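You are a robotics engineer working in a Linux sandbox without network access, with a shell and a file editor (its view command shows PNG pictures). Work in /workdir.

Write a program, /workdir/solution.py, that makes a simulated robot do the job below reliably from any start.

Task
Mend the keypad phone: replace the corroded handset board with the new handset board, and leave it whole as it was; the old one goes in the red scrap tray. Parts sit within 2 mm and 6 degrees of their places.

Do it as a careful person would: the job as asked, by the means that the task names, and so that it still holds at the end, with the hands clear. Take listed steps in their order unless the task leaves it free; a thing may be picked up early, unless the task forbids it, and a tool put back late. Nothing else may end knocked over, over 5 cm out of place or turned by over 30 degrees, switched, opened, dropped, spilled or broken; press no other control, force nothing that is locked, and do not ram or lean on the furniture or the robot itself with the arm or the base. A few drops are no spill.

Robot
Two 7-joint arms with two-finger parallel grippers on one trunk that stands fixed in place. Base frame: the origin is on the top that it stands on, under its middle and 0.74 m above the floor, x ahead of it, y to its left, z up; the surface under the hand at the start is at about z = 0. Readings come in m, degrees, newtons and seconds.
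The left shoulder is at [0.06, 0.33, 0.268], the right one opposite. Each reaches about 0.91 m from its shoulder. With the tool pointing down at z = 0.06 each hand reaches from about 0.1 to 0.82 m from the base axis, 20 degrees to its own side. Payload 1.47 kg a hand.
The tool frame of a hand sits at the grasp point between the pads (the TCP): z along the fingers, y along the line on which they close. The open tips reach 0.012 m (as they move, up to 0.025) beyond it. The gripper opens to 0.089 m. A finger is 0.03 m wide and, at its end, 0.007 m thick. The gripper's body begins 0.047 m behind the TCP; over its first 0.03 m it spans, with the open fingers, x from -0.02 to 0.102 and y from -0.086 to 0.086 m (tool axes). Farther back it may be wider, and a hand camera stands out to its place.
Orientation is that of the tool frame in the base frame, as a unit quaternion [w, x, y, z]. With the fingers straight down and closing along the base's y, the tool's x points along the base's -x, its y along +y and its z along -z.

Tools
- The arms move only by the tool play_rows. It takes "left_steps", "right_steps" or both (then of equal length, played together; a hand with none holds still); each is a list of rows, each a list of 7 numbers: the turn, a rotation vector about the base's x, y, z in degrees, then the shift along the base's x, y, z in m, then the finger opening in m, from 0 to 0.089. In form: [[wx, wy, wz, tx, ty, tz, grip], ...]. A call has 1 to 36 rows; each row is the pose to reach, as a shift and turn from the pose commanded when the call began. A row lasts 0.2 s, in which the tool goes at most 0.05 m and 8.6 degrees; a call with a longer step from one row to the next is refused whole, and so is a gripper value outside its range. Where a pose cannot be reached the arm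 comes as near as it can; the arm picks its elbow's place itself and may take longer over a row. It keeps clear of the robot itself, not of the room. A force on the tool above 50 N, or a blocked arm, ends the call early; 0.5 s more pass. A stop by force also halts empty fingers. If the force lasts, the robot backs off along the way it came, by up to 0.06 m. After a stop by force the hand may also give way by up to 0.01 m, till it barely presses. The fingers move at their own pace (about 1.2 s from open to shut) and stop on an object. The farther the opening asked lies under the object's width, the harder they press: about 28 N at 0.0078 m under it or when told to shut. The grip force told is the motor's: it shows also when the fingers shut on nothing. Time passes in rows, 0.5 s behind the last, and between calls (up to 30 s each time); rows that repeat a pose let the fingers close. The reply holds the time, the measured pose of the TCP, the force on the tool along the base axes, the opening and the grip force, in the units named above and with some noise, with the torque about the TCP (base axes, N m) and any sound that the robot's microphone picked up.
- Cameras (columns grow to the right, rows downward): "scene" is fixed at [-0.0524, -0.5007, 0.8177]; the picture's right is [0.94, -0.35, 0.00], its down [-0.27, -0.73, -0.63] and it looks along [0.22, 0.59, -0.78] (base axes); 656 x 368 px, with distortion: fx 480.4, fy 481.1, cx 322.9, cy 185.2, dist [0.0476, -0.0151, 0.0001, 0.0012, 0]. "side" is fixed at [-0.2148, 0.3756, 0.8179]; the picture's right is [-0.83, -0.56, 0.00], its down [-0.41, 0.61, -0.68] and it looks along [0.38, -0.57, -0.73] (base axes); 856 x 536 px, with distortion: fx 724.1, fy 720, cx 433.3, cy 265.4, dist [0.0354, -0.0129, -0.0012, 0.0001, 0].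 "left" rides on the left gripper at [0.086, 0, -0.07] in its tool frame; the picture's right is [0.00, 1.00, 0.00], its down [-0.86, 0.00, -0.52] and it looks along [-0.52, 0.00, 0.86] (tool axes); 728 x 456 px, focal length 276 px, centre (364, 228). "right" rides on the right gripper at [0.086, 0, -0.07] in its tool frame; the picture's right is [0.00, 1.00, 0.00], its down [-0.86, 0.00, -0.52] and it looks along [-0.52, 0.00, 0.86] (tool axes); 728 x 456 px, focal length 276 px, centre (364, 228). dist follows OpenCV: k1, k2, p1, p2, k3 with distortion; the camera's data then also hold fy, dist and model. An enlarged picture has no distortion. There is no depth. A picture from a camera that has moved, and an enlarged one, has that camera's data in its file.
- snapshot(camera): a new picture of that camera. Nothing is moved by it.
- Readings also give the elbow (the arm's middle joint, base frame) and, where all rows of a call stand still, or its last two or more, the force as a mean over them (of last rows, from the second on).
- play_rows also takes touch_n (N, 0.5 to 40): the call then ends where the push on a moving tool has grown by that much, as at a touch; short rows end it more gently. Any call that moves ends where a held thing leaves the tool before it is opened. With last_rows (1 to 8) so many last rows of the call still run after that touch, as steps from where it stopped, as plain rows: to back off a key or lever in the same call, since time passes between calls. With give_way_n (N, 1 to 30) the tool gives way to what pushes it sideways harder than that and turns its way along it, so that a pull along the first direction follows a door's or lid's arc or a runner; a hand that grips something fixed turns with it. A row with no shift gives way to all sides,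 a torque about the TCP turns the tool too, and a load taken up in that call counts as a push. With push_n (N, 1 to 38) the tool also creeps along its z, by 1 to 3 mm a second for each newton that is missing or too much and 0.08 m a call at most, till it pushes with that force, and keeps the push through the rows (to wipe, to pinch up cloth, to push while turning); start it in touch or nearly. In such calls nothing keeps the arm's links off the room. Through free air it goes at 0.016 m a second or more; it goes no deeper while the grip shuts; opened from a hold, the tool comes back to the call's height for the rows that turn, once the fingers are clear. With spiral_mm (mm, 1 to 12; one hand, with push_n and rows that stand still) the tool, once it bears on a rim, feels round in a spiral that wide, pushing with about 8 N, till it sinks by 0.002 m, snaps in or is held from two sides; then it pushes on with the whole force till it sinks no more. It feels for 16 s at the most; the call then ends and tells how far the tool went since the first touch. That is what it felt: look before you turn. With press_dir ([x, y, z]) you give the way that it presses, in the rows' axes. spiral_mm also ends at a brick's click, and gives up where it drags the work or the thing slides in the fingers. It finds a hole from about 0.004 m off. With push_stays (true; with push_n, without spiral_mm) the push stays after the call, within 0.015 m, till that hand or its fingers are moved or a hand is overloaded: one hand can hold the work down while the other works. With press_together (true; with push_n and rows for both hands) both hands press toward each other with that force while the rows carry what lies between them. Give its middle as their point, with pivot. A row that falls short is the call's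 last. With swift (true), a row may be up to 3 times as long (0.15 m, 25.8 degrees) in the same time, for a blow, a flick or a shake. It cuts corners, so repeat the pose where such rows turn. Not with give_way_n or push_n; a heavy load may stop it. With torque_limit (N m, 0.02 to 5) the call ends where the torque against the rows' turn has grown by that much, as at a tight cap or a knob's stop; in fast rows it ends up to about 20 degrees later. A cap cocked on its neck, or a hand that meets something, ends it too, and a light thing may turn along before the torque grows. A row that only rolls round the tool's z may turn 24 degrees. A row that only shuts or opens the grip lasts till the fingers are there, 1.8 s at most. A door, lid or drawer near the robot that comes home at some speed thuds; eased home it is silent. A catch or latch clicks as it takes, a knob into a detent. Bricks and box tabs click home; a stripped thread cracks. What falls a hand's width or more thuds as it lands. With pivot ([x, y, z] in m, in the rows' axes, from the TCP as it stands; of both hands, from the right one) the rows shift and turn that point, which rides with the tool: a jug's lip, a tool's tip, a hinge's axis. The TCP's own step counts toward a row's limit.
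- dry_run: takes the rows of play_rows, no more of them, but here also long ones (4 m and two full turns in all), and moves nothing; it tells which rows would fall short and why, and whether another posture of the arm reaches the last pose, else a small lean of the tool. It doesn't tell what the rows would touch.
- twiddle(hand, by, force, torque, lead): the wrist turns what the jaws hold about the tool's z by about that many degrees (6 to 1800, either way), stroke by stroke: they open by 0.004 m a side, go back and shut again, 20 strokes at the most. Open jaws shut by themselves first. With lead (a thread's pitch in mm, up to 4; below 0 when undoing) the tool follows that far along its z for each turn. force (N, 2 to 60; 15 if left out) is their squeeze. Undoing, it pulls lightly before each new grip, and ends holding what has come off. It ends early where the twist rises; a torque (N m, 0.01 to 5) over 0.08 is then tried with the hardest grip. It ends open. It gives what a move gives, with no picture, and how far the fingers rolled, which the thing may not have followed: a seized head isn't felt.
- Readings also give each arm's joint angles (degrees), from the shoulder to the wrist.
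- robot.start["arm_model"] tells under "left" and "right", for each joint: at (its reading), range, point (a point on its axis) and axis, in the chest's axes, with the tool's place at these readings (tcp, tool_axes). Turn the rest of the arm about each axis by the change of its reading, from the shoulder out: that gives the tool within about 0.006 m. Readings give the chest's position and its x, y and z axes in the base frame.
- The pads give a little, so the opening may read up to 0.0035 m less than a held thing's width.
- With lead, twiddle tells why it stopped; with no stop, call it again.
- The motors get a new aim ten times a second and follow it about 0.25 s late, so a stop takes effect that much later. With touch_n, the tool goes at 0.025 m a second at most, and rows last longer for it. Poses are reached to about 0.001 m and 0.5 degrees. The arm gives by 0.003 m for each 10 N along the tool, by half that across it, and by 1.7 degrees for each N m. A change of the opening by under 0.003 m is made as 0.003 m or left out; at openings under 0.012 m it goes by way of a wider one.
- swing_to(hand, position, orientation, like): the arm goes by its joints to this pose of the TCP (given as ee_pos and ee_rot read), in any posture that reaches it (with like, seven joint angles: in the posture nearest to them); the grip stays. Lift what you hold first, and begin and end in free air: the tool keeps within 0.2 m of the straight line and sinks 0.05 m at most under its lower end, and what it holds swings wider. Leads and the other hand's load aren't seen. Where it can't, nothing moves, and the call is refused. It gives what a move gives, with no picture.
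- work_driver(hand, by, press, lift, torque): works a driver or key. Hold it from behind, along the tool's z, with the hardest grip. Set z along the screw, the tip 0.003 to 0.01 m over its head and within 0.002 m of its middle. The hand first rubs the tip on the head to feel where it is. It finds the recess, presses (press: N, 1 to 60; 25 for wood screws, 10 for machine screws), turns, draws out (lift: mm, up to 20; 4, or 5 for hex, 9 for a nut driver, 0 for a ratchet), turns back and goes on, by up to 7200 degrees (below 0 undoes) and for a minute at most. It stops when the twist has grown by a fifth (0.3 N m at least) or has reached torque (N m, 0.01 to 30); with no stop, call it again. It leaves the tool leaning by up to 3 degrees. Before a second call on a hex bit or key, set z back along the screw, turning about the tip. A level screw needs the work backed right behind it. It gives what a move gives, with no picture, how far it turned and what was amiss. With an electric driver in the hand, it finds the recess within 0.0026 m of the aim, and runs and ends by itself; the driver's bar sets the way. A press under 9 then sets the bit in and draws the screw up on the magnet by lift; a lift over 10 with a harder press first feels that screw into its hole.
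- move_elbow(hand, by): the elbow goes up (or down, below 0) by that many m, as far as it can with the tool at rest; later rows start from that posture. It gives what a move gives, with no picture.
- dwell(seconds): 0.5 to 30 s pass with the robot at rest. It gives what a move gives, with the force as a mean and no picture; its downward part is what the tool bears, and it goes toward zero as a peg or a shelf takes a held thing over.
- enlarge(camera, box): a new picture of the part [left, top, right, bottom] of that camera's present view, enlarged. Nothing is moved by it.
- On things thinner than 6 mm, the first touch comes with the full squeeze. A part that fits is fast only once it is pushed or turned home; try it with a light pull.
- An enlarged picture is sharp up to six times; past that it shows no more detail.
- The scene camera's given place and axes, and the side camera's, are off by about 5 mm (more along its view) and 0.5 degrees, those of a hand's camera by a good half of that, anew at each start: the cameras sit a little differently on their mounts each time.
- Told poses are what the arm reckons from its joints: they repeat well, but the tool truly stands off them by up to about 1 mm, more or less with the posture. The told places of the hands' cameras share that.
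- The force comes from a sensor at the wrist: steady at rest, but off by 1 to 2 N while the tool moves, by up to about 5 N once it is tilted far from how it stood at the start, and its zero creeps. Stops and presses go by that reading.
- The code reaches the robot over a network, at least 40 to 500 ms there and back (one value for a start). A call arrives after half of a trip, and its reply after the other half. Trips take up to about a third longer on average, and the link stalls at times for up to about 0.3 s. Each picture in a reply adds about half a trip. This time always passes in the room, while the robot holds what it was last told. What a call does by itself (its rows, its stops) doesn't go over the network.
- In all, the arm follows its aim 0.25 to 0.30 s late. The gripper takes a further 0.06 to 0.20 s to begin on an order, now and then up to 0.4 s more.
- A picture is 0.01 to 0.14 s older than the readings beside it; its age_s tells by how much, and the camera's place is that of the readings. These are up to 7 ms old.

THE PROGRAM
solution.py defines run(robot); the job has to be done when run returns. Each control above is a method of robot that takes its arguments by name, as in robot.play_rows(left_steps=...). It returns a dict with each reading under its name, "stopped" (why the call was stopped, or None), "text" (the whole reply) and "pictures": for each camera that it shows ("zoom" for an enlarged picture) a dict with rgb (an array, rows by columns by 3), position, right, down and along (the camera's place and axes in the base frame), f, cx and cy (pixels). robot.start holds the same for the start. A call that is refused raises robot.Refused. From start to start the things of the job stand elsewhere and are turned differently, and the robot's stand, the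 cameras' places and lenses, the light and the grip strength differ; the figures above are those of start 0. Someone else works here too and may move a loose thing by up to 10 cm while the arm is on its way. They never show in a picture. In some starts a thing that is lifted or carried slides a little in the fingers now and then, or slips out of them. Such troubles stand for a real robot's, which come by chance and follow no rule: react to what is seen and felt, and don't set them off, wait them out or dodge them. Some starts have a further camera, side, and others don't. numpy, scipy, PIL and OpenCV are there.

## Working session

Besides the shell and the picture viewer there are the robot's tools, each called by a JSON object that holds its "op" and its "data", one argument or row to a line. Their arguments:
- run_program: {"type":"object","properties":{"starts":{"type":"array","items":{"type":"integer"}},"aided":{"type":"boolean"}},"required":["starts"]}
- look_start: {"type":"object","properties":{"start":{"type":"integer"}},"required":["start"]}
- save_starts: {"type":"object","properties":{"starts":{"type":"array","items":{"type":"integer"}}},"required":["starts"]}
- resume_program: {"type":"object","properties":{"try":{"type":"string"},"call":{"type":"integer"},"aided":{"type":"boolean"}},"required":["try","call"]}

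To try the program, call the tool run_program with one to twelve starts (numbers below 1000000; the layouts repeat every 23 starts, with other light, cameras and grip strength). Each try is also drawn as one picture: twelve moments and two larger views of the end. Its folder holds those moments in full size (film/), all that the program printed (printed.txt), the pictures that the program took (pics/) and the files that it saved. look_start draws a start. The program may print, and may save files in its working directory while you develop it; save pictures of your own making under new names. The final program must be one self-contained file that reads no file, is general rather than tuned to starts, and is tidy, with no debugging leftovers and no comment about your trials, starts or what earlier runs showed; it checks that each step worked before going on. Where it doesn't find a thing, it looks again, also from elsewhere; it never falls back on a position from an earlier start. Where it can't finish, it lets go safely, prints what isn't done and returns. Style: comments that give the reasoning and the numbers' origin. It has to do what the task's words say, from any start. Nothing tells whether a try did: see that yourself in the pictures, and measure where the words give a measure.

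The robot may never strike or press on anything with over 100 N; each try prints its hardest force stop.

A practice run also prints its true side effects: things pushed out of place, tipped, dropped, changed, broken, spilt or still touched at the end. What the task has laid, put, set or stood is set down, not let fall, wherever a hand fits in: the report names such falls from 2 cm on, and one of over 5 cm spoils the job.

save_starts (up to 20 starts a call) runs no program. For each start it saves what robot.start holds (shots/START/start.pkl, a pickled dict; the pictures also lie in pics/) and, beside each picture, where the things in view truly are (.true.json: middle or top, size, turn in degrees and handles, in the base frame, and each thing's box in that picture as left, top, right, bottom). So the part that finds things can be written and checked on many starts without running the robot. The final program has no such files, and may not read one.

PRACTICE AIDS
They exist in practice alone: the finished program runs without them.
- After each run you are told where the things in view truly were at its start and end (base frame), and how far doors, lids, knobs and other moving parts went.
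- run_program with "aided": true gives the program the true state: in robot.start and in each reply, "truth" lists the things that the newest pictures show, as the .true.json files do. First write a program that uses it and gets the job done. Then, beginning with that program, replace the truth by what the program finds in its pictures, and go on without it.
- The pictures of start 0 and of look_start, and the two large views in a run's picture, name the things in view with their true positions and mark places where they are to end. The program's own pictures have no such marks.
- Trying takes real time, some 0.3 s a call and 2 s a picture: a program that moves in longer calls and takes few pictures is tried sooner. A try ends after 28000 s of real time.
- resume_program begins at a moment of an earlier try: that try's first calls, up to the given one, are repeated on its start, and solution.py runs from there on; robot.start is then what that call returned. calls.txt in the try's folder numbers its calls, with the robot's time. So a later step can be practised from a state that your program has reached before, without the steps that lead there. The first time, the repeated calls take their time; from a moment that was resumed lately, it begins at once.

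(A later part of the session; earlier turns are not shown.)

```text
truly, at the start (base frame, m): new handset board middle [0.095, -0.132, 0.015], turned -100.0 degrees; keypad middle [0.163, 0.0, 0.031], turned -90.0 degrees; small display middle [0.211, 0.0, 0.029], turned -90.0 degrees; front cover middle [0.19, 0.0, 0.029], turned -90.0 degrees; scrap top [0.258, -0.142, 0.006], turned -64.0 degrees; leaflet middle [0.486, 0.099, 0.133], turned -88.0 degrees; red scrap tray middle [0.258, -0.142, 0.015], turned -64.0 degrees; cream cover rest middle [0.185, 0.185, 0.008], turned -90.0 degrees; washer middle [0.247, -0.447, 0.015], turned -90.0 degrees; clamp jaw middle [0.18, -0.451, 0.015], turned -90.0 degrees; purple board rest middle [0.089, -0.169, 0.008], turned -100.0 degrees
truly, at the end (base frame, m): new handset board middle [0.19, 0.0, 0.027], turned -90.0 degrees; keypad middle [0.162, 0.179, 0.01], turned -90.0 degrees; small display middle [0.25, 0.181, 0.009], turned -90.0 degrees; front cover middle [0.201, 0.08, 0.008], turned -91.0 degrees; corroded handset board middle [0.198, -0.047, 0.011], turned -90.0 degrees; scrap top [0.261, -0.147, 0.006], turned -63.0 degrees; red scrap tray middle [0.261, -0.147, 0.015], turned -63.0 degrees; cream cover rest middle [0.185, 0.185, 0.008], turned -90.0 degrees; purple board rest middle [0.089, -0.168, 0.008], turned -100.0 degrees; leaflet middle [0.486, 0.099, 0.133], turned -88.0 degrees; washer middle [0.247, -0.492, 0.015], turned -90.0 degrees; thumb nut middle [0.247, -0.56, 0.014], turned -90.0 degrees; washer middle [0.247, -0.447, 0.015], turned -90.0 degrees; cleaned circuit board middle [0.185, -0.545, 0.015], turned -90.0 degrees; leaflet middle [0.469, -0.74, 0.133], turned -90.0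 degrees; clamp jaw middle [0.18, -0.451, 0.015], turned -90.0 degrees
truly, parts that move: brown return box right front ear turns from 90 (shut) to 0 (open) degrees: -0 at the start, -0 to -0 on the way, -0 at the end; brown return box inner wall turns from 90 (shut) to 0 (open) degrees: -0 at the start, -0 to -0 on the way, -0 at the end; brown return box wall top turns from 90 (shut) to 0 (open) degrees: -0 at the start, -0 to -0 on the way, -0 at the end; brown return box front wall turns from 90 (shut) to 0 (open) degrees: -0 at the start, -0 to -0 on the way, -0 at the end; brown return box right side turns from 90 (shut) to 0 (open) degrees: 0 at the start, 0 to 0 on the way, 0 at the end
[ WARN:0@53.635] global loadsave.cpp:1063 imwrite_ Unsupported depth image for selected encoder is fallbacked to CV_8U.
Trying again: the front cover was let go on purpose.
Trying again: the fingers stop 1.9 mm short of the front cover.
Trying again: the fingers stop 2.2 mm short of the front cover.
Trying again: the fingers stop 2.0 mm short of the front cover.
RESULT FAIL take off the front cover several tries did not do it
Trying again: the keypad was let go on purpose.
Trying again: the display was let go on purpose.
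Trying again: the receiver capsule was let go on purpose.
Trying again: the corroded board was let go on purpose.
Trying again: the fingers stop 5.2 mm short of the corroded board.
Trying again: the left hand was stopped: stopped in row 2 (left hand): the held thing left the tool; the commanded pose is now the measured one.
Trying again: the fingers stop 2.7 mm short of the corroded board.
RESULT FAIL scrap the corroded board several tries did not do it
Trying again: the new board was let go on purpose.
Trying again: the jaws shut to 38.4 mm, not on the new board.
Trying again: the jaws shut to 32.8 mm, not on the new board.
RESULT FAIL fit the new board several tries did not do it

start 4: the program ran to its end; ended at 656 s after 392 calls; force stops 0; side effects: none; picture: runs/022_start4/film.png
truly, at the start (base frame, m): new handset board middle [0.114, -0.145, 0.015], turned -90.0 degrees; keypad middle [0.163, 0.0, 0.031], turned -90.0 degrees; small display middle [0.211, 0.0, 0.029], turned -90.0 degrees; front cover middle [0.19, 0.0, 0.029], turned -90.0 degrees; scrap top [0.261, -0.216, 0.006], turned -89.0 degrees; leaflet middle [0.501, 0.066, 0.133], turned -82.0 degrees; red scrap tray middle [0.261, -0.216, 0.015], turned -89.0 degrees; washer middle [0.247, -0.447, 0.015], turned -90.0 degrees; cream cover rest middle [0.185, 0.185, 0.008], turned -90.0 degrees; washer middle [0.247, -0.492, 0.015], turned -90.0 degrees; purple board rest middle [0.114, -0.183, 0.008], turned -90.0 degrees; thumb nut middle [0.247, -0.56, 0.014], turned -90.0 degrees
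truly, at the end (base frame, m): new handset board middle [0.189, 0.0, 0.03], turned -90.0 degrees; keypad middle [0.16, 0.042, 0.017], turned -101.0 degrees; small display middle [0.25, 0.181, 0.009], turned -90.0 degrees; front cover middle [0.218, 0.239, 0.01], turned -90.0 degrees; corroded handset board middle [0.19, 0.0, 0.027], turned -90.0 degrees; scrap top [0.261, -0.216, 0.006], turned -89.0 degrees; cream cover rest middle [0.185, 0.185, 0.008], turned -90.0 degrees; purple board rest middle [0.114, -0.183, 0.008], turned -90.0 degrees; red scrap tray middle [0.261, -0.216, 0.015], turned -89.0 degrees; leaflet middle [0.501, 0.066, 0.133], turned -82.0 degrees; washer middle [0.247, -0.492, 0.015], turned -90.0 degrees; thumb nut middle [0.247, -0.56, 0.014], turned -90.0 degrees; washer middle [0.247, -0.447, 0.015], turned -90.0 degrees; cleaned circuit board middle [0.185, -0.545, 0.015], turned -90.0 degrees; leaflet middle [0.469, -0.74, 0.133], turned -90.0 degrees; clamp jaw middle [0.18, -0.451, 0.015], turned -90.0 degrees
truly, parts that move: brown return box right front ear turns from 90 (shut) to 0 (open) degrees: -0 at the start, -0 to -0 on the way, -0 at the end; brown return box inner wall turns from 90 (shut) to 0 (open) degrees: -0 at the start, -0 to -0 on the way, -0 at the end; brown return box wall top turns from 90 (shut) to 0 (open) degrees: -0 at the start, -0 to -0 on the way, -0 at the end; brown return box front wall turns from 90 (shut) to 0 (open) degrees: -0 at the start, -0 to -0 on the way, -0 at the end; brown return box right side turns from 90 (shut) to 0 (open) degrees: 0 at the start, 0 to 0 on the way, 0 at the end
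[ WARN:0@50.958] global loadsave.cpp:1063 imwrite_ Unsupported depth image for selected encoder is fallbacked to CV_8U.
Trying again: the front cover was let go on purpose.
Trying again: the keypad was let go on purpose.
RESULT FAIL take off the keypad the keypad is nowhere to be seen
Trying again: the display was let go on purpose.
Trying again: the receiver capsule was let go on purpose.
Trying again: the fingers stop 3.3 mm short of the corroded board.
Trying again: the fingers stop 2.5 mm short of the corroded board.
Trying again: the fingers stop 2.0 mm short of the corroded board.
Trying again: the fingers stop 1.8 mm short of the corroded board.
RESULT FAIL scrap the corroded board several tries did not do it
Trying again: the new board was let go on purpose.
Trying again: the left hand was stopped: stopped in row 3 (left hand): the held thing left the tool; the commanded pose is now the measured one.
Trying again: the new board does not go into its seat.
Trying again: the new board does not go into its seat.
RESULT FAIL fit the new board several tries did not do it

start 5: the program ran to its end; ended at 491 s after 311 calls; force stops 0; side effects: none; picture: runs/022_start5/film.png
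truly, at the start (base frame, m): new handset board middle [0.066, -0.115, 0.015], turned -103.0 degrees; keypad middle [0.163, 0.0, 0.031], turned -90.0 degrees; small display middle [0.211, 0.0, 0.029], turned -90.0 degrees; front cover middle [0.19, 0.0, 0.029], turned -90.0 degrees; scrap top [0.216, -0.211, 0.006], turned -102.0 degrees; leaflet middle [0.478, 0.097, 0.133], turned -88.0 degrees; washer middle [0.247, -0.447, 0.015], turned -90.0 degrees; leaflet middle [0.469, -0.74, 0.133], turned -90.0 degrees; clamp jaw middle [0.18, -0.451, 0.015], turned -90.0 degrees; grey clamp rest middle [0.185, -0.515, 0.008], turned -90.0 degrees; red scrap tray middle [0.216, -0.211, 0.015], turned -102.0 degrees; cleaned circuit board middle [0.185, -0.545, 0.015], turned -90.0 degrees
truly, at the end (base frame, m): new handset board middle [0.141, -0.066, 0.007], turned -96.0 degrees; keypad middle [0.165, 0.041, 0.018], turned -107.0 degrees; small display middle [0.249, 0.182, 0.009], turned -90.0 degrees; front cover middle [0.217, 0.238, 0.01], turned -90.0 degrees; corroded handset board middle [0.19, 0.0, 0.027], turned -90.0 degrees; scrap top [0.216, -0.211, 0.006], turned -102.0 degrees; purple board rest middle [0.058, -0.152, 0.008], turned -103.0 degrees; red scrap tray middle [0.216, -0.211, 0.015], turned -102.0 degrees; cream cover rest middle [0.185, 0.185, 0.008], turned -90.0 degrees; washer middle [0.247, -0.492, 0.015], turned -90.0 degrees; thumb nut middle [0.247, -0.56, 0.014], turned -90.0 degrees; washer middle [0.247, -0.447, 0.015], turned -90.0 degrees; leaflet middle [0.478, 0.097, 0.133], turned -88.0 degrees; cleaned circuit board middle [0.185, -0.545, 0.015], turned -90.0 degrees; leaflet middle [0.469, -0.74, 0.133], turned -90.0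 degrees; clamp jaw middle [0.18, -0.451, 0.015], turned -90.0 degrees
truly, parts that move: brown return box right front ear turns from 90 (shut) to 0 (open) degrees: -0 at the start, -0 to -0 on the way, -0 at the end; brown return box inner wall turns from 90 (shut) to 0 (open) degrees: -0 at the start, -0 to -0 on the way, -0 at the end; brown return box wall top turns from 90 (shut) to 0 (open) degrees: -0 at the start, -0 to -0 on the way, -0 at the end; brown return box front wall turns from 90 (shut) to 0 (open) degrees: -0 at the start, -0 to -0 on the way, -0 at the end; brown return box right side turns from 90 (shut) to 0 (open) degrees: 0 at the start, 0 to 0 on the way, 0 at the end
[ WARN:0@51.861] global loadsave.cpp:1063 imwrite_ Unsupported depth image for selected encoder is fallbacked to CV_8U.
Trying again: the front cover was let go on purpose.
Trying again: the keypad was let go on purpose.
RESULT FAIL take off the keypad the keypad is nowhere to be seen
Trying again: the display was let go on purpose.
Trying again: the receiver capsule was let go on purpose.
Trying again: the fingers stop 4.9 mm short of the corroded board.
Trying again: the fingers stop 4.5 mm short of the corroded board.
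Trying again: the fingers stop 4.0 mm short of the corroded board.
Trying again: the fingers stop 3.9 mm short of the corroded board.
RESULT FAIL scrap the corroded board several tries did not do it
Trying again: the new board was let go on purpose.
Trying again: the fingers stop 6.8 mm short of the new board.
Trying again: the fingers stop 6.7 mm short of the new board.
Trying again: the fingers stop 7.1 mm short of the new board.
RESULT FAIL fit the new board several tries did not do it

start 6: the program ran to its end; ended at 589 s after 342 calls; force stops 0; side effects: none; picture: runs/022_start6/film.png
truly, at the start (base frame, m): new handset board middle [0.099, -0.148, 0.015], turned -85.0 degrees; keypad middle [0.163, 0.0, 0.031], turned -90.0 degrees; small display middle [0.211, 0.0, 0.029], turned -90.0 degrees; front cover middle [0.19, 0.0, 0.029], turned -90.0 degrees; scrap top [0.3, -0.17, 0.006], turned -111.0 degrees; leaflet middle [0.496, -0.033, 0.133], turned -91.0 degrees; red scrap tray middle [0.3, -0.17, 0.015], turned -111.0 degrees; cream cover rest middle [0.185, 0.185, 0.008], turned -90.0 degrees; washer middle [0.247, -0.447, 0.015], turned -90.0 degrees; washer middle [0.247, -0.492, 0.015], turned -90.0 degrees; clamp jaw middle [0.18, -0.451, 0.015], turned -90.0 degrees; purple board rest middle [0.102, -0.186, 0.008], turned -85.0 degrees; clamp jaw middle [0.12, -0.451, 0.015], turned -90.0 degrees
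truly, at the end (base frame, m): new handset board middle [0.117, -0.116, 0.011], turned -86.0 degrees; keypad middle [0.162, 0.11, 0.012], turned -87.0 degrees; small display middle [0.25, 0.18, 0.009], turned -90.0 degrees; receiver capsule middle [0.24, 0.04, 0.012], turned -122.0 degrees; front cover middle [0.199, 0.07, 0.007], turned -87.0 degrees; corroded handset board middle [0.3, -0.171, 0.007], turned 158.0 degrees; scrap top [0.3, -0.17, 0.006], turned -111.0 degrees; purple board rest middle [0.102, -0.186, 0.008], turned -85.0 degrees; red scrap tray middle [0.3, -0.17, 0.015], turned -111.0 degrees; cream cover rest middle [0.185, 0.185, 0.008], turned -90.0 degrees; washer middle [0.247, -0.492, 0.015], turned -90.0 degrees; clamp jaw middle [0.12, -0.451, 0.015], turned -90.0 degrees; thumb nut middle [0.247, -0.56, 0.014], turned -90.0 degrees; clamp jaw middle [0.18, -0.451, 0.015], turned -90.0 degrees; washer middle [0.247, -0.447, 0.015], turned -90.0 degrees; cleaned circuit board middle [0.185, -0.545, 0.015], turned -90.0 degrees
truly, parts that move: brown return box right front ear turns from 90 (shut) to 0 (open) degrees: -0 at the start, -0 to -0 on the way, -0 at the end; brown return box inner wall turns from 90 (shut) to 0 (open) degrees: -0 at the start, -0 to -0 on the way, -0 at the end; brown return box wall top turns from 90 (shut) to 0 (open) degrees: -0 at the start, -0 to -0 on the way, -0 at the end; brown return box front wall turns from 90 (shut) to 0 (open) degrees: -0 at the start, -0 to -0 on the way, -0 at the end; brown return box right side turns from 90 (shut) to 0 (open) degrees: 0 at the start, 0 to 0 on the way, 0 at the end
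[ WARN:0@46.083] global loadsave.cpp:1063 imwrite_ Unsupported depth image for selected encoder is fallbacked to CV_8U.
Trying again: the front cover was let go on purpose.
Trying again: the fingers stop 2.9 mm short of the front cover.
Trying again: the fingers stop 2.7 mm short of the front cover.
Trying again: the fingers stop 2.8 mm short of the front cover.
RESULT FAIL take off the front cover several tries did not do it
Trying again: the keypad was let go on purpose.
Trying again: the right hand cannot reach there.
Trying again: the right hand cannot reach there.
Trying again: the right hand cannot reach there.
RESULT FAIL take off the keypad several tries did not do it
Trying again: the right hand was stopped: stopped in row 2 (right hand): the held thing left the tool; the commanded pose is now the measured one.
Trying again: the display was let go on purpose.
Trying again: the right hand was stopped: stopped in row 3 (right hand): the held thing left the tool; the commanded pose is now the measured one.
RESULT FAIL take off the display several tries did not do it
Trying again: the receiver capsule was let go on purpose.
Trying again: something is in the right hand's way.
Trying again: something is in the right hand's way.
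Trying again: something is in the right hand's way.
RESULT FAIL take off the receiver capsule several tries did not do it
Trying again: the corroded board was let go on purpose.
Trying again: the new board was let go on purpose.
Trying again: the fingers stop 3.3 mm short of the new board.
Trying again: the fingers stop 3.1 mm short of the new board.
Trying again: the fingers stop 2.8 mm short of the new board.
RESULT FAIL fit the new board several tries did not do it

start 7: the program ran to its end; ended at 562 s after 362 calls; force stops 0; side effects: none; picture: runs/022_start7/film.png
truly, at the start (base frame, m): new handset board middle [0.092, -0.113, 0.015], turned -100.0 degrees; keypad middle [0.163, 0.0, 0.031], turned -90.0 degrees; small display middle [0.211, 0.0, 0.029], turned -90.0 degrees; front cover middle [0.19, 0.0, 0.029], turned -90.0 degrees; scrap top [0.256, -0.219, 0.006], turned -93.0 degrees; leaflet middle [0.484, 0.052, 0.133], turned -96.0 degrees; red scrap tray middle [0.256, -0.219, 0.015], turned -93.0 degrees; washer middle [0.247, -0.447, 0.015], turned -90.0 degrees; washer middle [0.247, -0.492, 0.015], turned -90.0 degrees; cream cover rest middle [0.185, 0.185, 0.008], turned -90.0 degrees; clamp jaw middle [0.18, -0.451, 0.015], turned -90.0 degrees; thumb nut middle [0.247, -0.56, 0.014], turned -90.0 degrees
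truly, at the end (base frame, m): new handset board middle [0.19, 0.0, 0.027], turned -90.0 degrees; keypad middle [0.183, 0.204, 0.01], turned -82.0 degrees; small display middle [0.227, 0.037, 0.017], turned -79.0 degrees; receiver capsule middle [0.227, 0.147, 0.009], turned -10.0 degrees; front cover middle [0.194, 0.073, 0.007], turned -83.0 degrees; corroded handset board middle [0.255, -0.22, 0.007], turned 177.0 degrees; scrap top [0.256, -0.219, 0.006], turned -93.0 degrees; purple board rest middle [0.085, -0.151, 0.008], turned -100.0 degrees; cream cover rest middle [0.204, 0.212, 0.008], turned -82.0 degrees; red scrap tray middle [0.256, -0.219, 0.015], turned -93.0 degrees; leaflet middle [0.484, 0.052, 0.133], turned -96.0 degrees; washer middle [0.247, -0.492, 0.015], turned -90.0 degrees; thumb nut middle [0.247, -0.56, 0.014], turned -90.0 degrees; washer middle [0.247, -0.447, 0.015], turned -90.0 degrees; cleaned circuit board middle [0.185, -0.545, 0.015], turned -90.0 degrees; leaflet middle [0.469, -0.74, 0.133], turned -90.0 degrees
truly, parts that move: brown return box right front ear turns from 90 (shut) to 0 (open) degrees: -0 at the start, -0 to -0 on the way, -0 at the end; brown return box inner wall turns from 90 (shut) to 0 (open) degrees: -0 at the start, -0 to -0 on the way, -0 at the end; brown return box front wall turns from 90 (shut) to 0 (open) degrees: -0 at the start, -0 to -0 on the way, -0 at the end; brown return box right side turns from 90 (shut) to 0 (open) degrees: 0 at the start, 0 to 0 on the way, 0 at the end; brown return box wall top turns from 90 (shut) to 0 (open) degrees: -0 at the start, -0 to -0 on the way, -0 at the end
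[ WARN:0@46.657] global loadsave.cpp:1063 imwrite_ Unsupported depth image for selected encoder is fallbacked to CV_8U.
Trying again: the front cover was let go on purpose.
Trying again: the fingers stop 2.6 mm short of the front cover.
Trying again: the fingers stop 2.6 mm short of the front cover.
Trying again: the fingers stop 2.5 mm short of the front cover.
RESULT FAIL take off the front cover several tries did not do it
Trying again: the keypad was let go on purpose.
Trying again: the display was let go on purpose.
Trying again: the fingers stop 4.2 mm short of the display.
Trying again: the fingers stop 4.3 mm short of the display.
Trying again: the fingers stop 4.4 mm short of the display.
RESULT FAIL take off the display several tries did not do it
Trying again: the receiver capsule was let go on purpose.
Trying again: the fingers stop 3.7 mm short of the receiver capsule.
Trying again: the fingers stop 3.6 mm short of the receiver capsule.
Trying again: the fingers stop 3.8 mm short of the receiver capsule.
RESULT FAIL take off the receiver capsule several tries did not do it
Trying again: the corroded board was let go on purpose.
Trying again: the new board was let go on purpose.

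start 8: the program ran to its end; ended at 562 s after 341 calls; force stops 0; side effects: none; picture: runs/022_start8/film.png
truly, at the start (base frame, m): new handset board middle [0.086, -0.101, 0.015], turned -89.0 degrees; keypad middle [0.163, 0.0, 0.031], turned -90.0 degrees; small display middle [0.211, 0.0, 0.029], turned -90.0 degrees; front cover middle [0.19, 0.0, 0.029], turned -90.0 degrees; scrap top [0.245, -0.216, 0.006], turned -83.0 degrees; leaflet middle [0.501, -0.09, 0.133], turned -91.0 degrees; red scrap tray middle [0.245, -0.216, 0.015], turned -83.0 degrees; washer middle [0.247, -0.447, 0.015], turned -90.0 degrees; washer middle [0.247, -0.492, 0.015], turned -90.0 degrees; clamp jaw middle [0.18, -0.451, 0.015], turned -90.0 degrees
truly, at the end (base frame, m): new handset board middle [0.166, -0.039, 0.021], turned -84.0 degrees; keypad middle [0.163, 0.086, 0.005], turned -90.0 degrees; small display middle [0.219, 0.073, 0.006], turned -126.0 degrees; front cover middle [0.218, 0.238, 0.01], turned -90.0 degrees; corroded handset board middle [0.207, -0.061, 0.009], turned -108.0 degrees; scrap top [0.245, -0.216, 0.006], turned -83.0 degrees; purple board rest middle [0.086, -0.139, 0.008], turned -89.0 degrees; red scrap tray middle [0.245, -0.216, 0.015], turned -83.0 degrees; cream cover rest middle [0.185, 0.185, 0.008], turned -90.0 degrees; leaflet middle [0.501, -0.09, 0.133], turned -91.0 degrees; washer middle [0.247, -0.492, 0.015], turned -90.0 degrees; thumb nut middle [0.247, -0.56, 0.014], turned -90.0 degrees; washer middle [0.247, -0.447, 0.015], turned -90.0 degrees; cleaned circuit board middle [0.185, -0.545, 0.015], turned -90.0 degrees; leaflet middle [0.469, -0.74, 0.133], turned -90.0 degrees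; clamp jaw middle [0.18, -0.451, 0.015], turned -90.0 degrees
truly, parts that move: brown return box right front ear turns from 90 (shut) to 0 (open) degrees: -0 at the start, -0 to -0 on the way, -0 at the end; brown return box inner wall turns from 90 (shut) to 0 (open) degrees: -0 at the start, -0 to -0 on the way, -0 at the end; brown return box front wall turns from 90 (shut) to 0 (open) degrees: -0 at the start, -0 to -0 on the way, -0 at the end; brown return box right side turns from 90 (shut) to 0 (open) degrees: 0 at the start, 0 to 0 on the way, 0 at the end; brown return box wall top turns from 90 (shut) to 0 (open) degrees: -0 at the start, -0 to -0 on the way, -0 at the end; brown return box left front ear turns from 90 (shut) to 0 (open) degrees: -0 at the start, -0 to -0 on the way, -0 at the end
[ WARN:0@52.069] global loadsave.cpp:1063 imwrite_ Unsupported depth image for selected encoder is fallbacked to CV_8U.
Trying again: the front cover was let go on purpose.
Trying again: the keypad was let go on purpose.
Trying again: the fingers stop 2.6 mm short of the keypad.
Trying again: the fingers stop 2.3 mm short of the keypad.
Trying again: the fingers stop 2.5 mm short of the keypad.
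RESULT FAIL take off the keypad several tries did not do it
Trying again: the display was let go on purpose.
Trying again: the fingers stop 2.1 mm short of the display.
Trying again: the fingers stop 2.0 mm short of the display.
Trying again: the fingers stop 1.9 mm short of the display.
RESULT FAIL take off the display several tries did not do it
Trying again: the receiver capsule was let go on purpose.
Trying again: the corroded board was let go on purpose.
Trying again: the fingers stop 1.9 mm short of the corroded board.
Trying again: the corroded board does not show in the fingers.
Trying again: the fingers stop 1.8 mm short of the corroded board.
RESULT FAIL scrap the corroded board several tries did not do it
Trying again: the new board was let go on purpose.
Trying again: the fingers stop 3.4 mm short of the new board.
Trying again: the fingers stop 3.2 mm short of the new board.
Trying again: the fingers stop 3.4 mm short of the new board.
RESULT FAIL fit the new board several tries did not do it

start 9: the program ran to its end; ended at 715 s after 452 calls; force stops 0; side effects: none; picture: runs/022_start9/film.png
truly, at the start (base frame, m): new handset board middle [0.074, -0.14, 0.015], turned -101.0 degrees; keypad middle [0.163, 0.0, 0.031], turned -90.0 degrees; small display middle [0.211, 0.0, 0.029], turned -90.0 degrees; front cover middle [0.19, 0.0, 0.029], turned -90.0 degrees; scrap top [0.243, -0.193, 0.006], turned -89.0 degrees; leaflet middle [0.502, 0.047, 0.133], turned -96.0 degrees; washer middle [0.247, -0.447, 0.015], turned -90.0 degrees; red scrap tray middle [0.243, -0.193, 0.015], turned -89.0 degrees; washer middle [0.247, -0.492, 0.015], turned -90.0 degrees; clamp jaw middle [0.18, -0.451, 0.015], turned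 -90.0 degrees; cream cover rest middle [0.185, 0.185, 0.008], turned -90.0 degrees; thumb nut middle [0.247, -0.56, 0.014], turned -90.0 degrees; grey clamp rest middle [0.185, -0.515, 0.008], turned -90.0 degrees; clamp jaw middle [0.12, -0.451, 0.015], turned -90.0 degrees; cleaned circuit board middle [0.185, -0.545, 0.015], turned -90.0 degrees
truly, at the end (base frame, m): new handset board middle [0.104, -0.105, 0.008], turned -100.0 degrees; keypad middle [0.181, 0.13, 0.011], turned -90.0 degrees; small display middle [0.249, 0.18, 0.023], turned -90.0 degrees; receiver capsule middle [0.23, 0.054, 0.004], turned 91.0 degrees; front cover middle [0.204, 0.172, 0.018], turned 90.0 degrees; corroded handset board middle [0.226, -0.165, 0.019], turned -165.0 degrees; scrap top [0.237, -0.193, 0.006], turned -86.0 degrees; purple board rest middle [0.067, -0.178, 0.008], turned -101.0 degrees; red scrap tray middle [0.237, -0.193, 0.015], turned -86.0 degrees; cream cover rest middle [0.196, 0.214, 0.008], turned -78.0 degrees; washer middle [0.247, -0.492, 0.015], turned -90.0 degrees; thumb nut middle [0.247, -0.56, 0.014], turned -90.0 degrees; washer middle [0.247, -0.447, 0.015], turned -90.0 degrees; clamp jaw middle [0.12, -0.451, 0.015], turned -90.0 degrees; clamp jaw middle [0.18, -0.451, 0.015], turned -90.0 degrees; cleaned circuit board middle [0.185, -0.545, 0.015], turned -90.0 degrees
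truly, parts that move: brown return box inner wall turns from 90 (shut) to 0 (open) degrees: -0 at the start, -0 to -0 on the way, -0 at the end; brown return box wall top turns from 90 (shut) to 0 (open) degrees: -0 at the start, -0 to -0 on the way, -0 at the end; brown return box front wall turns from 90 (shut) to 0 (open) degrees: -0 at the start, -0 to -0 on the way, -0 at the end
[ WARN:0@48.186] global loadsave.cpp:1063 imwrite_ Unsupported depth image for selected encoder is fallbacked to CV_8U.
Trying again: the front cover was let go on purpose.
Trying again: the right hand was stopped: stopped in row 2 (right hand): the held thing left the tool; the commanded pose is now the measured one.
Trying again: the jaws shut to 40.3 mm, not on the front cover.
Trying again: the jaws shut to 39.6 mm, not on the front cover.
RESULT FAIL take off the front cover several tries did not do it
Trying again: the keypad was let go on purpose.
Trying again: the keypad slipped out of the fingers.
Trying again: the right hand cannot reach there.
Trying again: the right hand cannot reach there.
RESULT FAIL take off the keypad several tries did not do it
Trying again: the display was let go on purpose.
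Trying again: the display is no longer where it was seen.
RESULT FAIL take off the display several tries did not do it
Trying again: the receiver capsule was let go on purpose.
RESULT FAIL take off the receiver capsule the receiver capsule is nowhere to be seen
Trying again: the corroded board was let go on purpose.
Trying again: the fingers stop 2.1 mm short of the corroded board.
Trying again: the fingers stop 2.4 mm short of the corroded board.
Trying again: the fingers stop 2.2 mm short of the corroded board.
RESULT FAIL scrap the corroded board several tries did not do it
Trying again: the new board was let go on purpose.
Trying again: the fingers stop 3.9 mm short of the new board.
Trying again: the fingers stop 3.7 mm short of the new board.
Trying again: the fingers stop 3.8 mm short of the new board.
RESULT FAIL fit the new board several tries did not do it

start 10: the program ran to its end; ended at 700 s after 374 calls; force stops 0; side effects: none; picture: runs/022_start10/film.png
truly, at the start (base frame, m): new handset board middle [0.052, -0.146, 0.015], turned -92.0 degrees; keypad middle [0.163, 0.0, 0.031], turned -90.0 degrees; small display middle [0.211, 0.0, 0.029], turned -90.0 degrees; front cover middle [0.19, 0.0, 0.029], turned -90.0 degrees; scrap top [0.268, -0.143, 0.006], turned -102.0 degrees; leaflet middle [0.459, -0.096, 0.133], turned -95.0 degrees; red scrap tray middle [0.268, -0.143, 0.015], turned -102.0 degrees; cream cover rest middle [0.185, 0.185, 0.008], turned -90.0 degrees; washer middle [0.247, -0.447, 0.015], turned -90.0 degrees; clamp jaw middle [0.18, -0.451, 0.015], turned -90.0 degrees
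truly, at the end (base frame, m): new handset board middle [0.104, -0.093, 0.006], turned -92.0 degrees; keypad middle [0.16, 0.179, 0.01], turned -90.0 degrees; small display middle [0.24, 0.131, 0.013], turned -92.0 degrees; receiver capsule middle [0.224, 0.071, 0.013], turned -163.0 degrees; front cover middle [0.197, 0.088, 0.009], turned -96.0 degrees; corroded handset board middle [0.23, -0.074, 0.028], turned -141.0 degrees; scrap top [0.268, -0.143, 0.006], turned -102.0 degrees; purple board rest middle [0.05, -0.184, 0.008], turned -92.0 degrees; red scrap tray middle [0.268, -0.143, 0.015], turned -102.0 degrees; cream cover rest middle [0.185, 0.185, 0.008], turned -90.0 degrees; leaflet middle [0.459, -0.096, 0.133], turned -95.0 degrees; washer middle [0.247, -0.492, 0.015], turned -90.0 degrees; thumb nut middle [0.247, -0.56, 0.014], turned -90.0 degrees; washer middle [0.247, -0.447, 0.015], turned -90.0 degrees; cleaned circuit board middle [0.185, -0.545, 0.015], turned -90.0 degrees; clamp jaw middle [0.12, -0.451, 0.015], turned -90.0 degrees
truly, parts that move: brown return box right front ear turns from 90 (shut) to 0 (open) degrees: -0 at the start, -0 to -0 on the way, -0 at the end; brown return box inner wall turns from 90 (shut) to 0 (open) degrees: -0 at the start, -0 to -0 on the way, -0 at the end; brown return box wall top turns from 90 (shut) to 0 (open) degrees: -0 at the start, -0 to -0 on the way, -0 at the end; brown return box front wall turns from 90 (shut) to 0 (open) degrees: -0 at the start, -0 to -0 on the way, -0 at the end; brown return box right side turns from 90 (shut) to 0 (open) degrees: 0 at the start, 0 to 0 on the way, 0 at the end
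[ WARN:0@53.688] global loadsave.cpp:1063 imwrite_ Unsupported depth image for selected encoder is fallbacked to CV_8U.
Trying again: the front cover was let go on purpose.
Trying again: the fingers stop 2.3 mm short of the front cover.
Trying again: the fingers stop 2.5 mm short of the front cover.
Trying again: the fingers stop 2.6 mm short of the front cover.
RESULT FAIL take off the front cover several tries did not do it
Trying again: the keypad was let go on purpose.
Trying again: the display was let go on purpose.
Trying again: the fingers stop 3.3 mm short of the display.
Trying again: the fingers stop 3.0 mm short of the display.
Trying again: the fingers stop 3.0 mm short of the display.
RESULT FAIL take off the display several tries did not do it
Trying again: the receiver capsule was let go on purpose.
Trying again: the right hand cannot reach there.
Trying again: the right hand cannot reach there.
Trying again: the right hand cannot reach there.
RESULT FAIL take off the receiver capsule several tries did not do it
Trying again: the corroded board was let go on purpose.
Trying again: the fingers stop 1.9 mm short of the corroded board.
Trying again: the fingers stop 2.0 mm short of the corroded board.
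Trying again: the fingers stop 2.3 mm short of the corroded board.
RESULT FAIL scrap the corroded board several tries did not do it
Trying again: the new board was let go on purpose.
Trying again: the fingers stop 2.9 mm short of the new board.
Trying again: the fingers stop 3.1 mm short of the new board.
Trying again: the fingers stop 3.1 mm short of the new board.
RESULT FAIL fit the new board several tries did not do it

start 11: the program ran to its end; ended at 546 s after 328 calls; force stops 0; side effects: none; picture: runs/022_start11/film.png
truly, at the start (base frame, m): new handset board middle [0.079, -0.15, 0.015], turned -94.0 degrees; keypad middle [0.163, 0.0, 0.031], turned -90.0 degrees; small display middle [0.211, 0.0, 0.029], turned -90.0 degrees; front cover middle [0.19, 0.0, 0.029], turned -90.0 degrees; scrap top [0.248, -0.181, 0.006], turned -88.0 degrees; leaflet middle [0.474, 0.015, 0.133], turned -83.0 degrees; red scrap tray middle [0.248, -0.181, 0.015], turned -88.0 degrees; clamp jaw middle [0.18, -0.451, 0.015], turned -90.0 degrees; thumb nut middle [0.247, -0.56, 0.014], turned -90.0 degrees; cream cover rest middle [0.185, 0.185, 0.008], turned -90.0 degrees; grey clamp rest middle [0.185, -0.515, 0.008], turned -90.0 degrees; leaflet middle [0.469, -0.74, 0.133], turned -90.0 degrees
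truly, at the end (base frame, m): new handset board middle [0.144, -0.059, 0.008], turned -101.0 degrees; keypad middle [0.162, 0.065, 0.007], turned 87.0 degrees; small display middle [0.249, 0.181, 0.009], turned -90.0 degrees; front cover middle [0.15, 0.229, 0.01], turned -90.0 degrees; scrap top [0.248, -0.182, 0.006], turned -88.0 degrees; purple board rest middle [0.076, -0.188, 0.008], turned -94.0 degrees; red scrap tray middle [0.248, -0.182, 0.015], turned -88.0 degrees; cream cover rest middle [0.185, 0.185, 0.008], turned -90.0 degrees; leaflet middle [0.474, 0.015, 0.133], turned -83.0 degrees; washer middle [0.247, -0.492, 0.015], turned -90.0 degrees; thumb nut middle [0.247, -0.56, 0.014], turned -90.0 degrees; washer middle [0.247, -0.447, 0.015], turned -90.0 degrees; cleaned circuit board middle [0.185, -0.545, 0.015], turned -90.0 degrees; leaflet middle [0.469, -0.74, 0.133], turned -90.0 degrees; clamp jaw middle [0.18, -0.451, 0.015], turned -90.0 degrees; grey clamp rest middle [0.185, -0.515, 0.008], turned -90.0 degrees
truly, parts that move: brown return box inner wall turns from 90 (shut) to 0 (open) degrees: -0 at the start, -0 to -0 on the way, -0 at the end; brown return box wall top turns from 90 (shut) to 0 (open) degrees: -0 at the start, -0 to -0 on the way, -0 at the end; brown return box front wall turns from 90 (shut) to 0 (open) degrees: -0 at the start, -0 to -0 on the way, -0 at the end
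[ WARN:0@52.525] global loadsave.cpp:1063 imwrite_ Unsupported depth image for selected encoder is fallbacked to CV_8U.
Trying again: the front cover was let go on purpose.
Trying again: the keypad was let go on purpose.
Trying again: the right hand cannot reach there.
Trying again: the right hand cannot reach there.
Trying again: the right hand cannot reach there.
RESULT FAIL take off the keypad several tries did not do it
Trying again: the display was let go on purpose.
Trying again: the receiver capsule was let go on purpose.
Trying again: the corroded board was let go on purpose.
Trying again: the new board was let go on purpose.
Trying again: the fingers stop 3.6 mm short of the new board.
Trying again: the fingers stop 3.6 mm short of the new board.
Trying again: the fingers stop 3.6 mm short of the new board.
RESULT FAIL fit the new board several tries did not do it
```

```bash
cd /workdir; cat > dev/mont2.py <<'EOF'
import sys, cv2, numpy as np
out, cols, w = sys.argv[1], int(sys.argv[2]), int(sys.argv[3]); ims=[]
for f in sys.argv[4:]:
    im=cv2.imread(f); h=int(w*456/728); im=cv2.resize(im,(w,h),interpolation=cv2.INTER_AREA)
    cv2.putText(im,f.replace('runs/','').replace('start','s').replace('.jpg',''),(3,14),0,0.45,(0,255,255),1); ims.append(im)
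while len(ims)%cols: ims.append(ims[0]*0)
cv2.imwrite(out,np.vstack([np.hstack(ims[i:i+cols]) for i in range(0,len(ims),cols)]))
EOF
python3 dev/mont2.py /tmp/m1.png 4 480 $(ls -v runs/022_*/drop*cover.jpg) $(ls -v runs/022_*/drop*keypad.jpg); python3 dev/mont2.py /tmp/m2.png 4 480 $(ls -v runs/022_*/drop*display.jpg) $(ls -v runs/022_*/drop*capsule.jpg);  python3 dev/mont2.py /tmp/m3.png 4 480 $(ls -v runs/022_*/drop*board.jpg)
```

```text
(no output)
```

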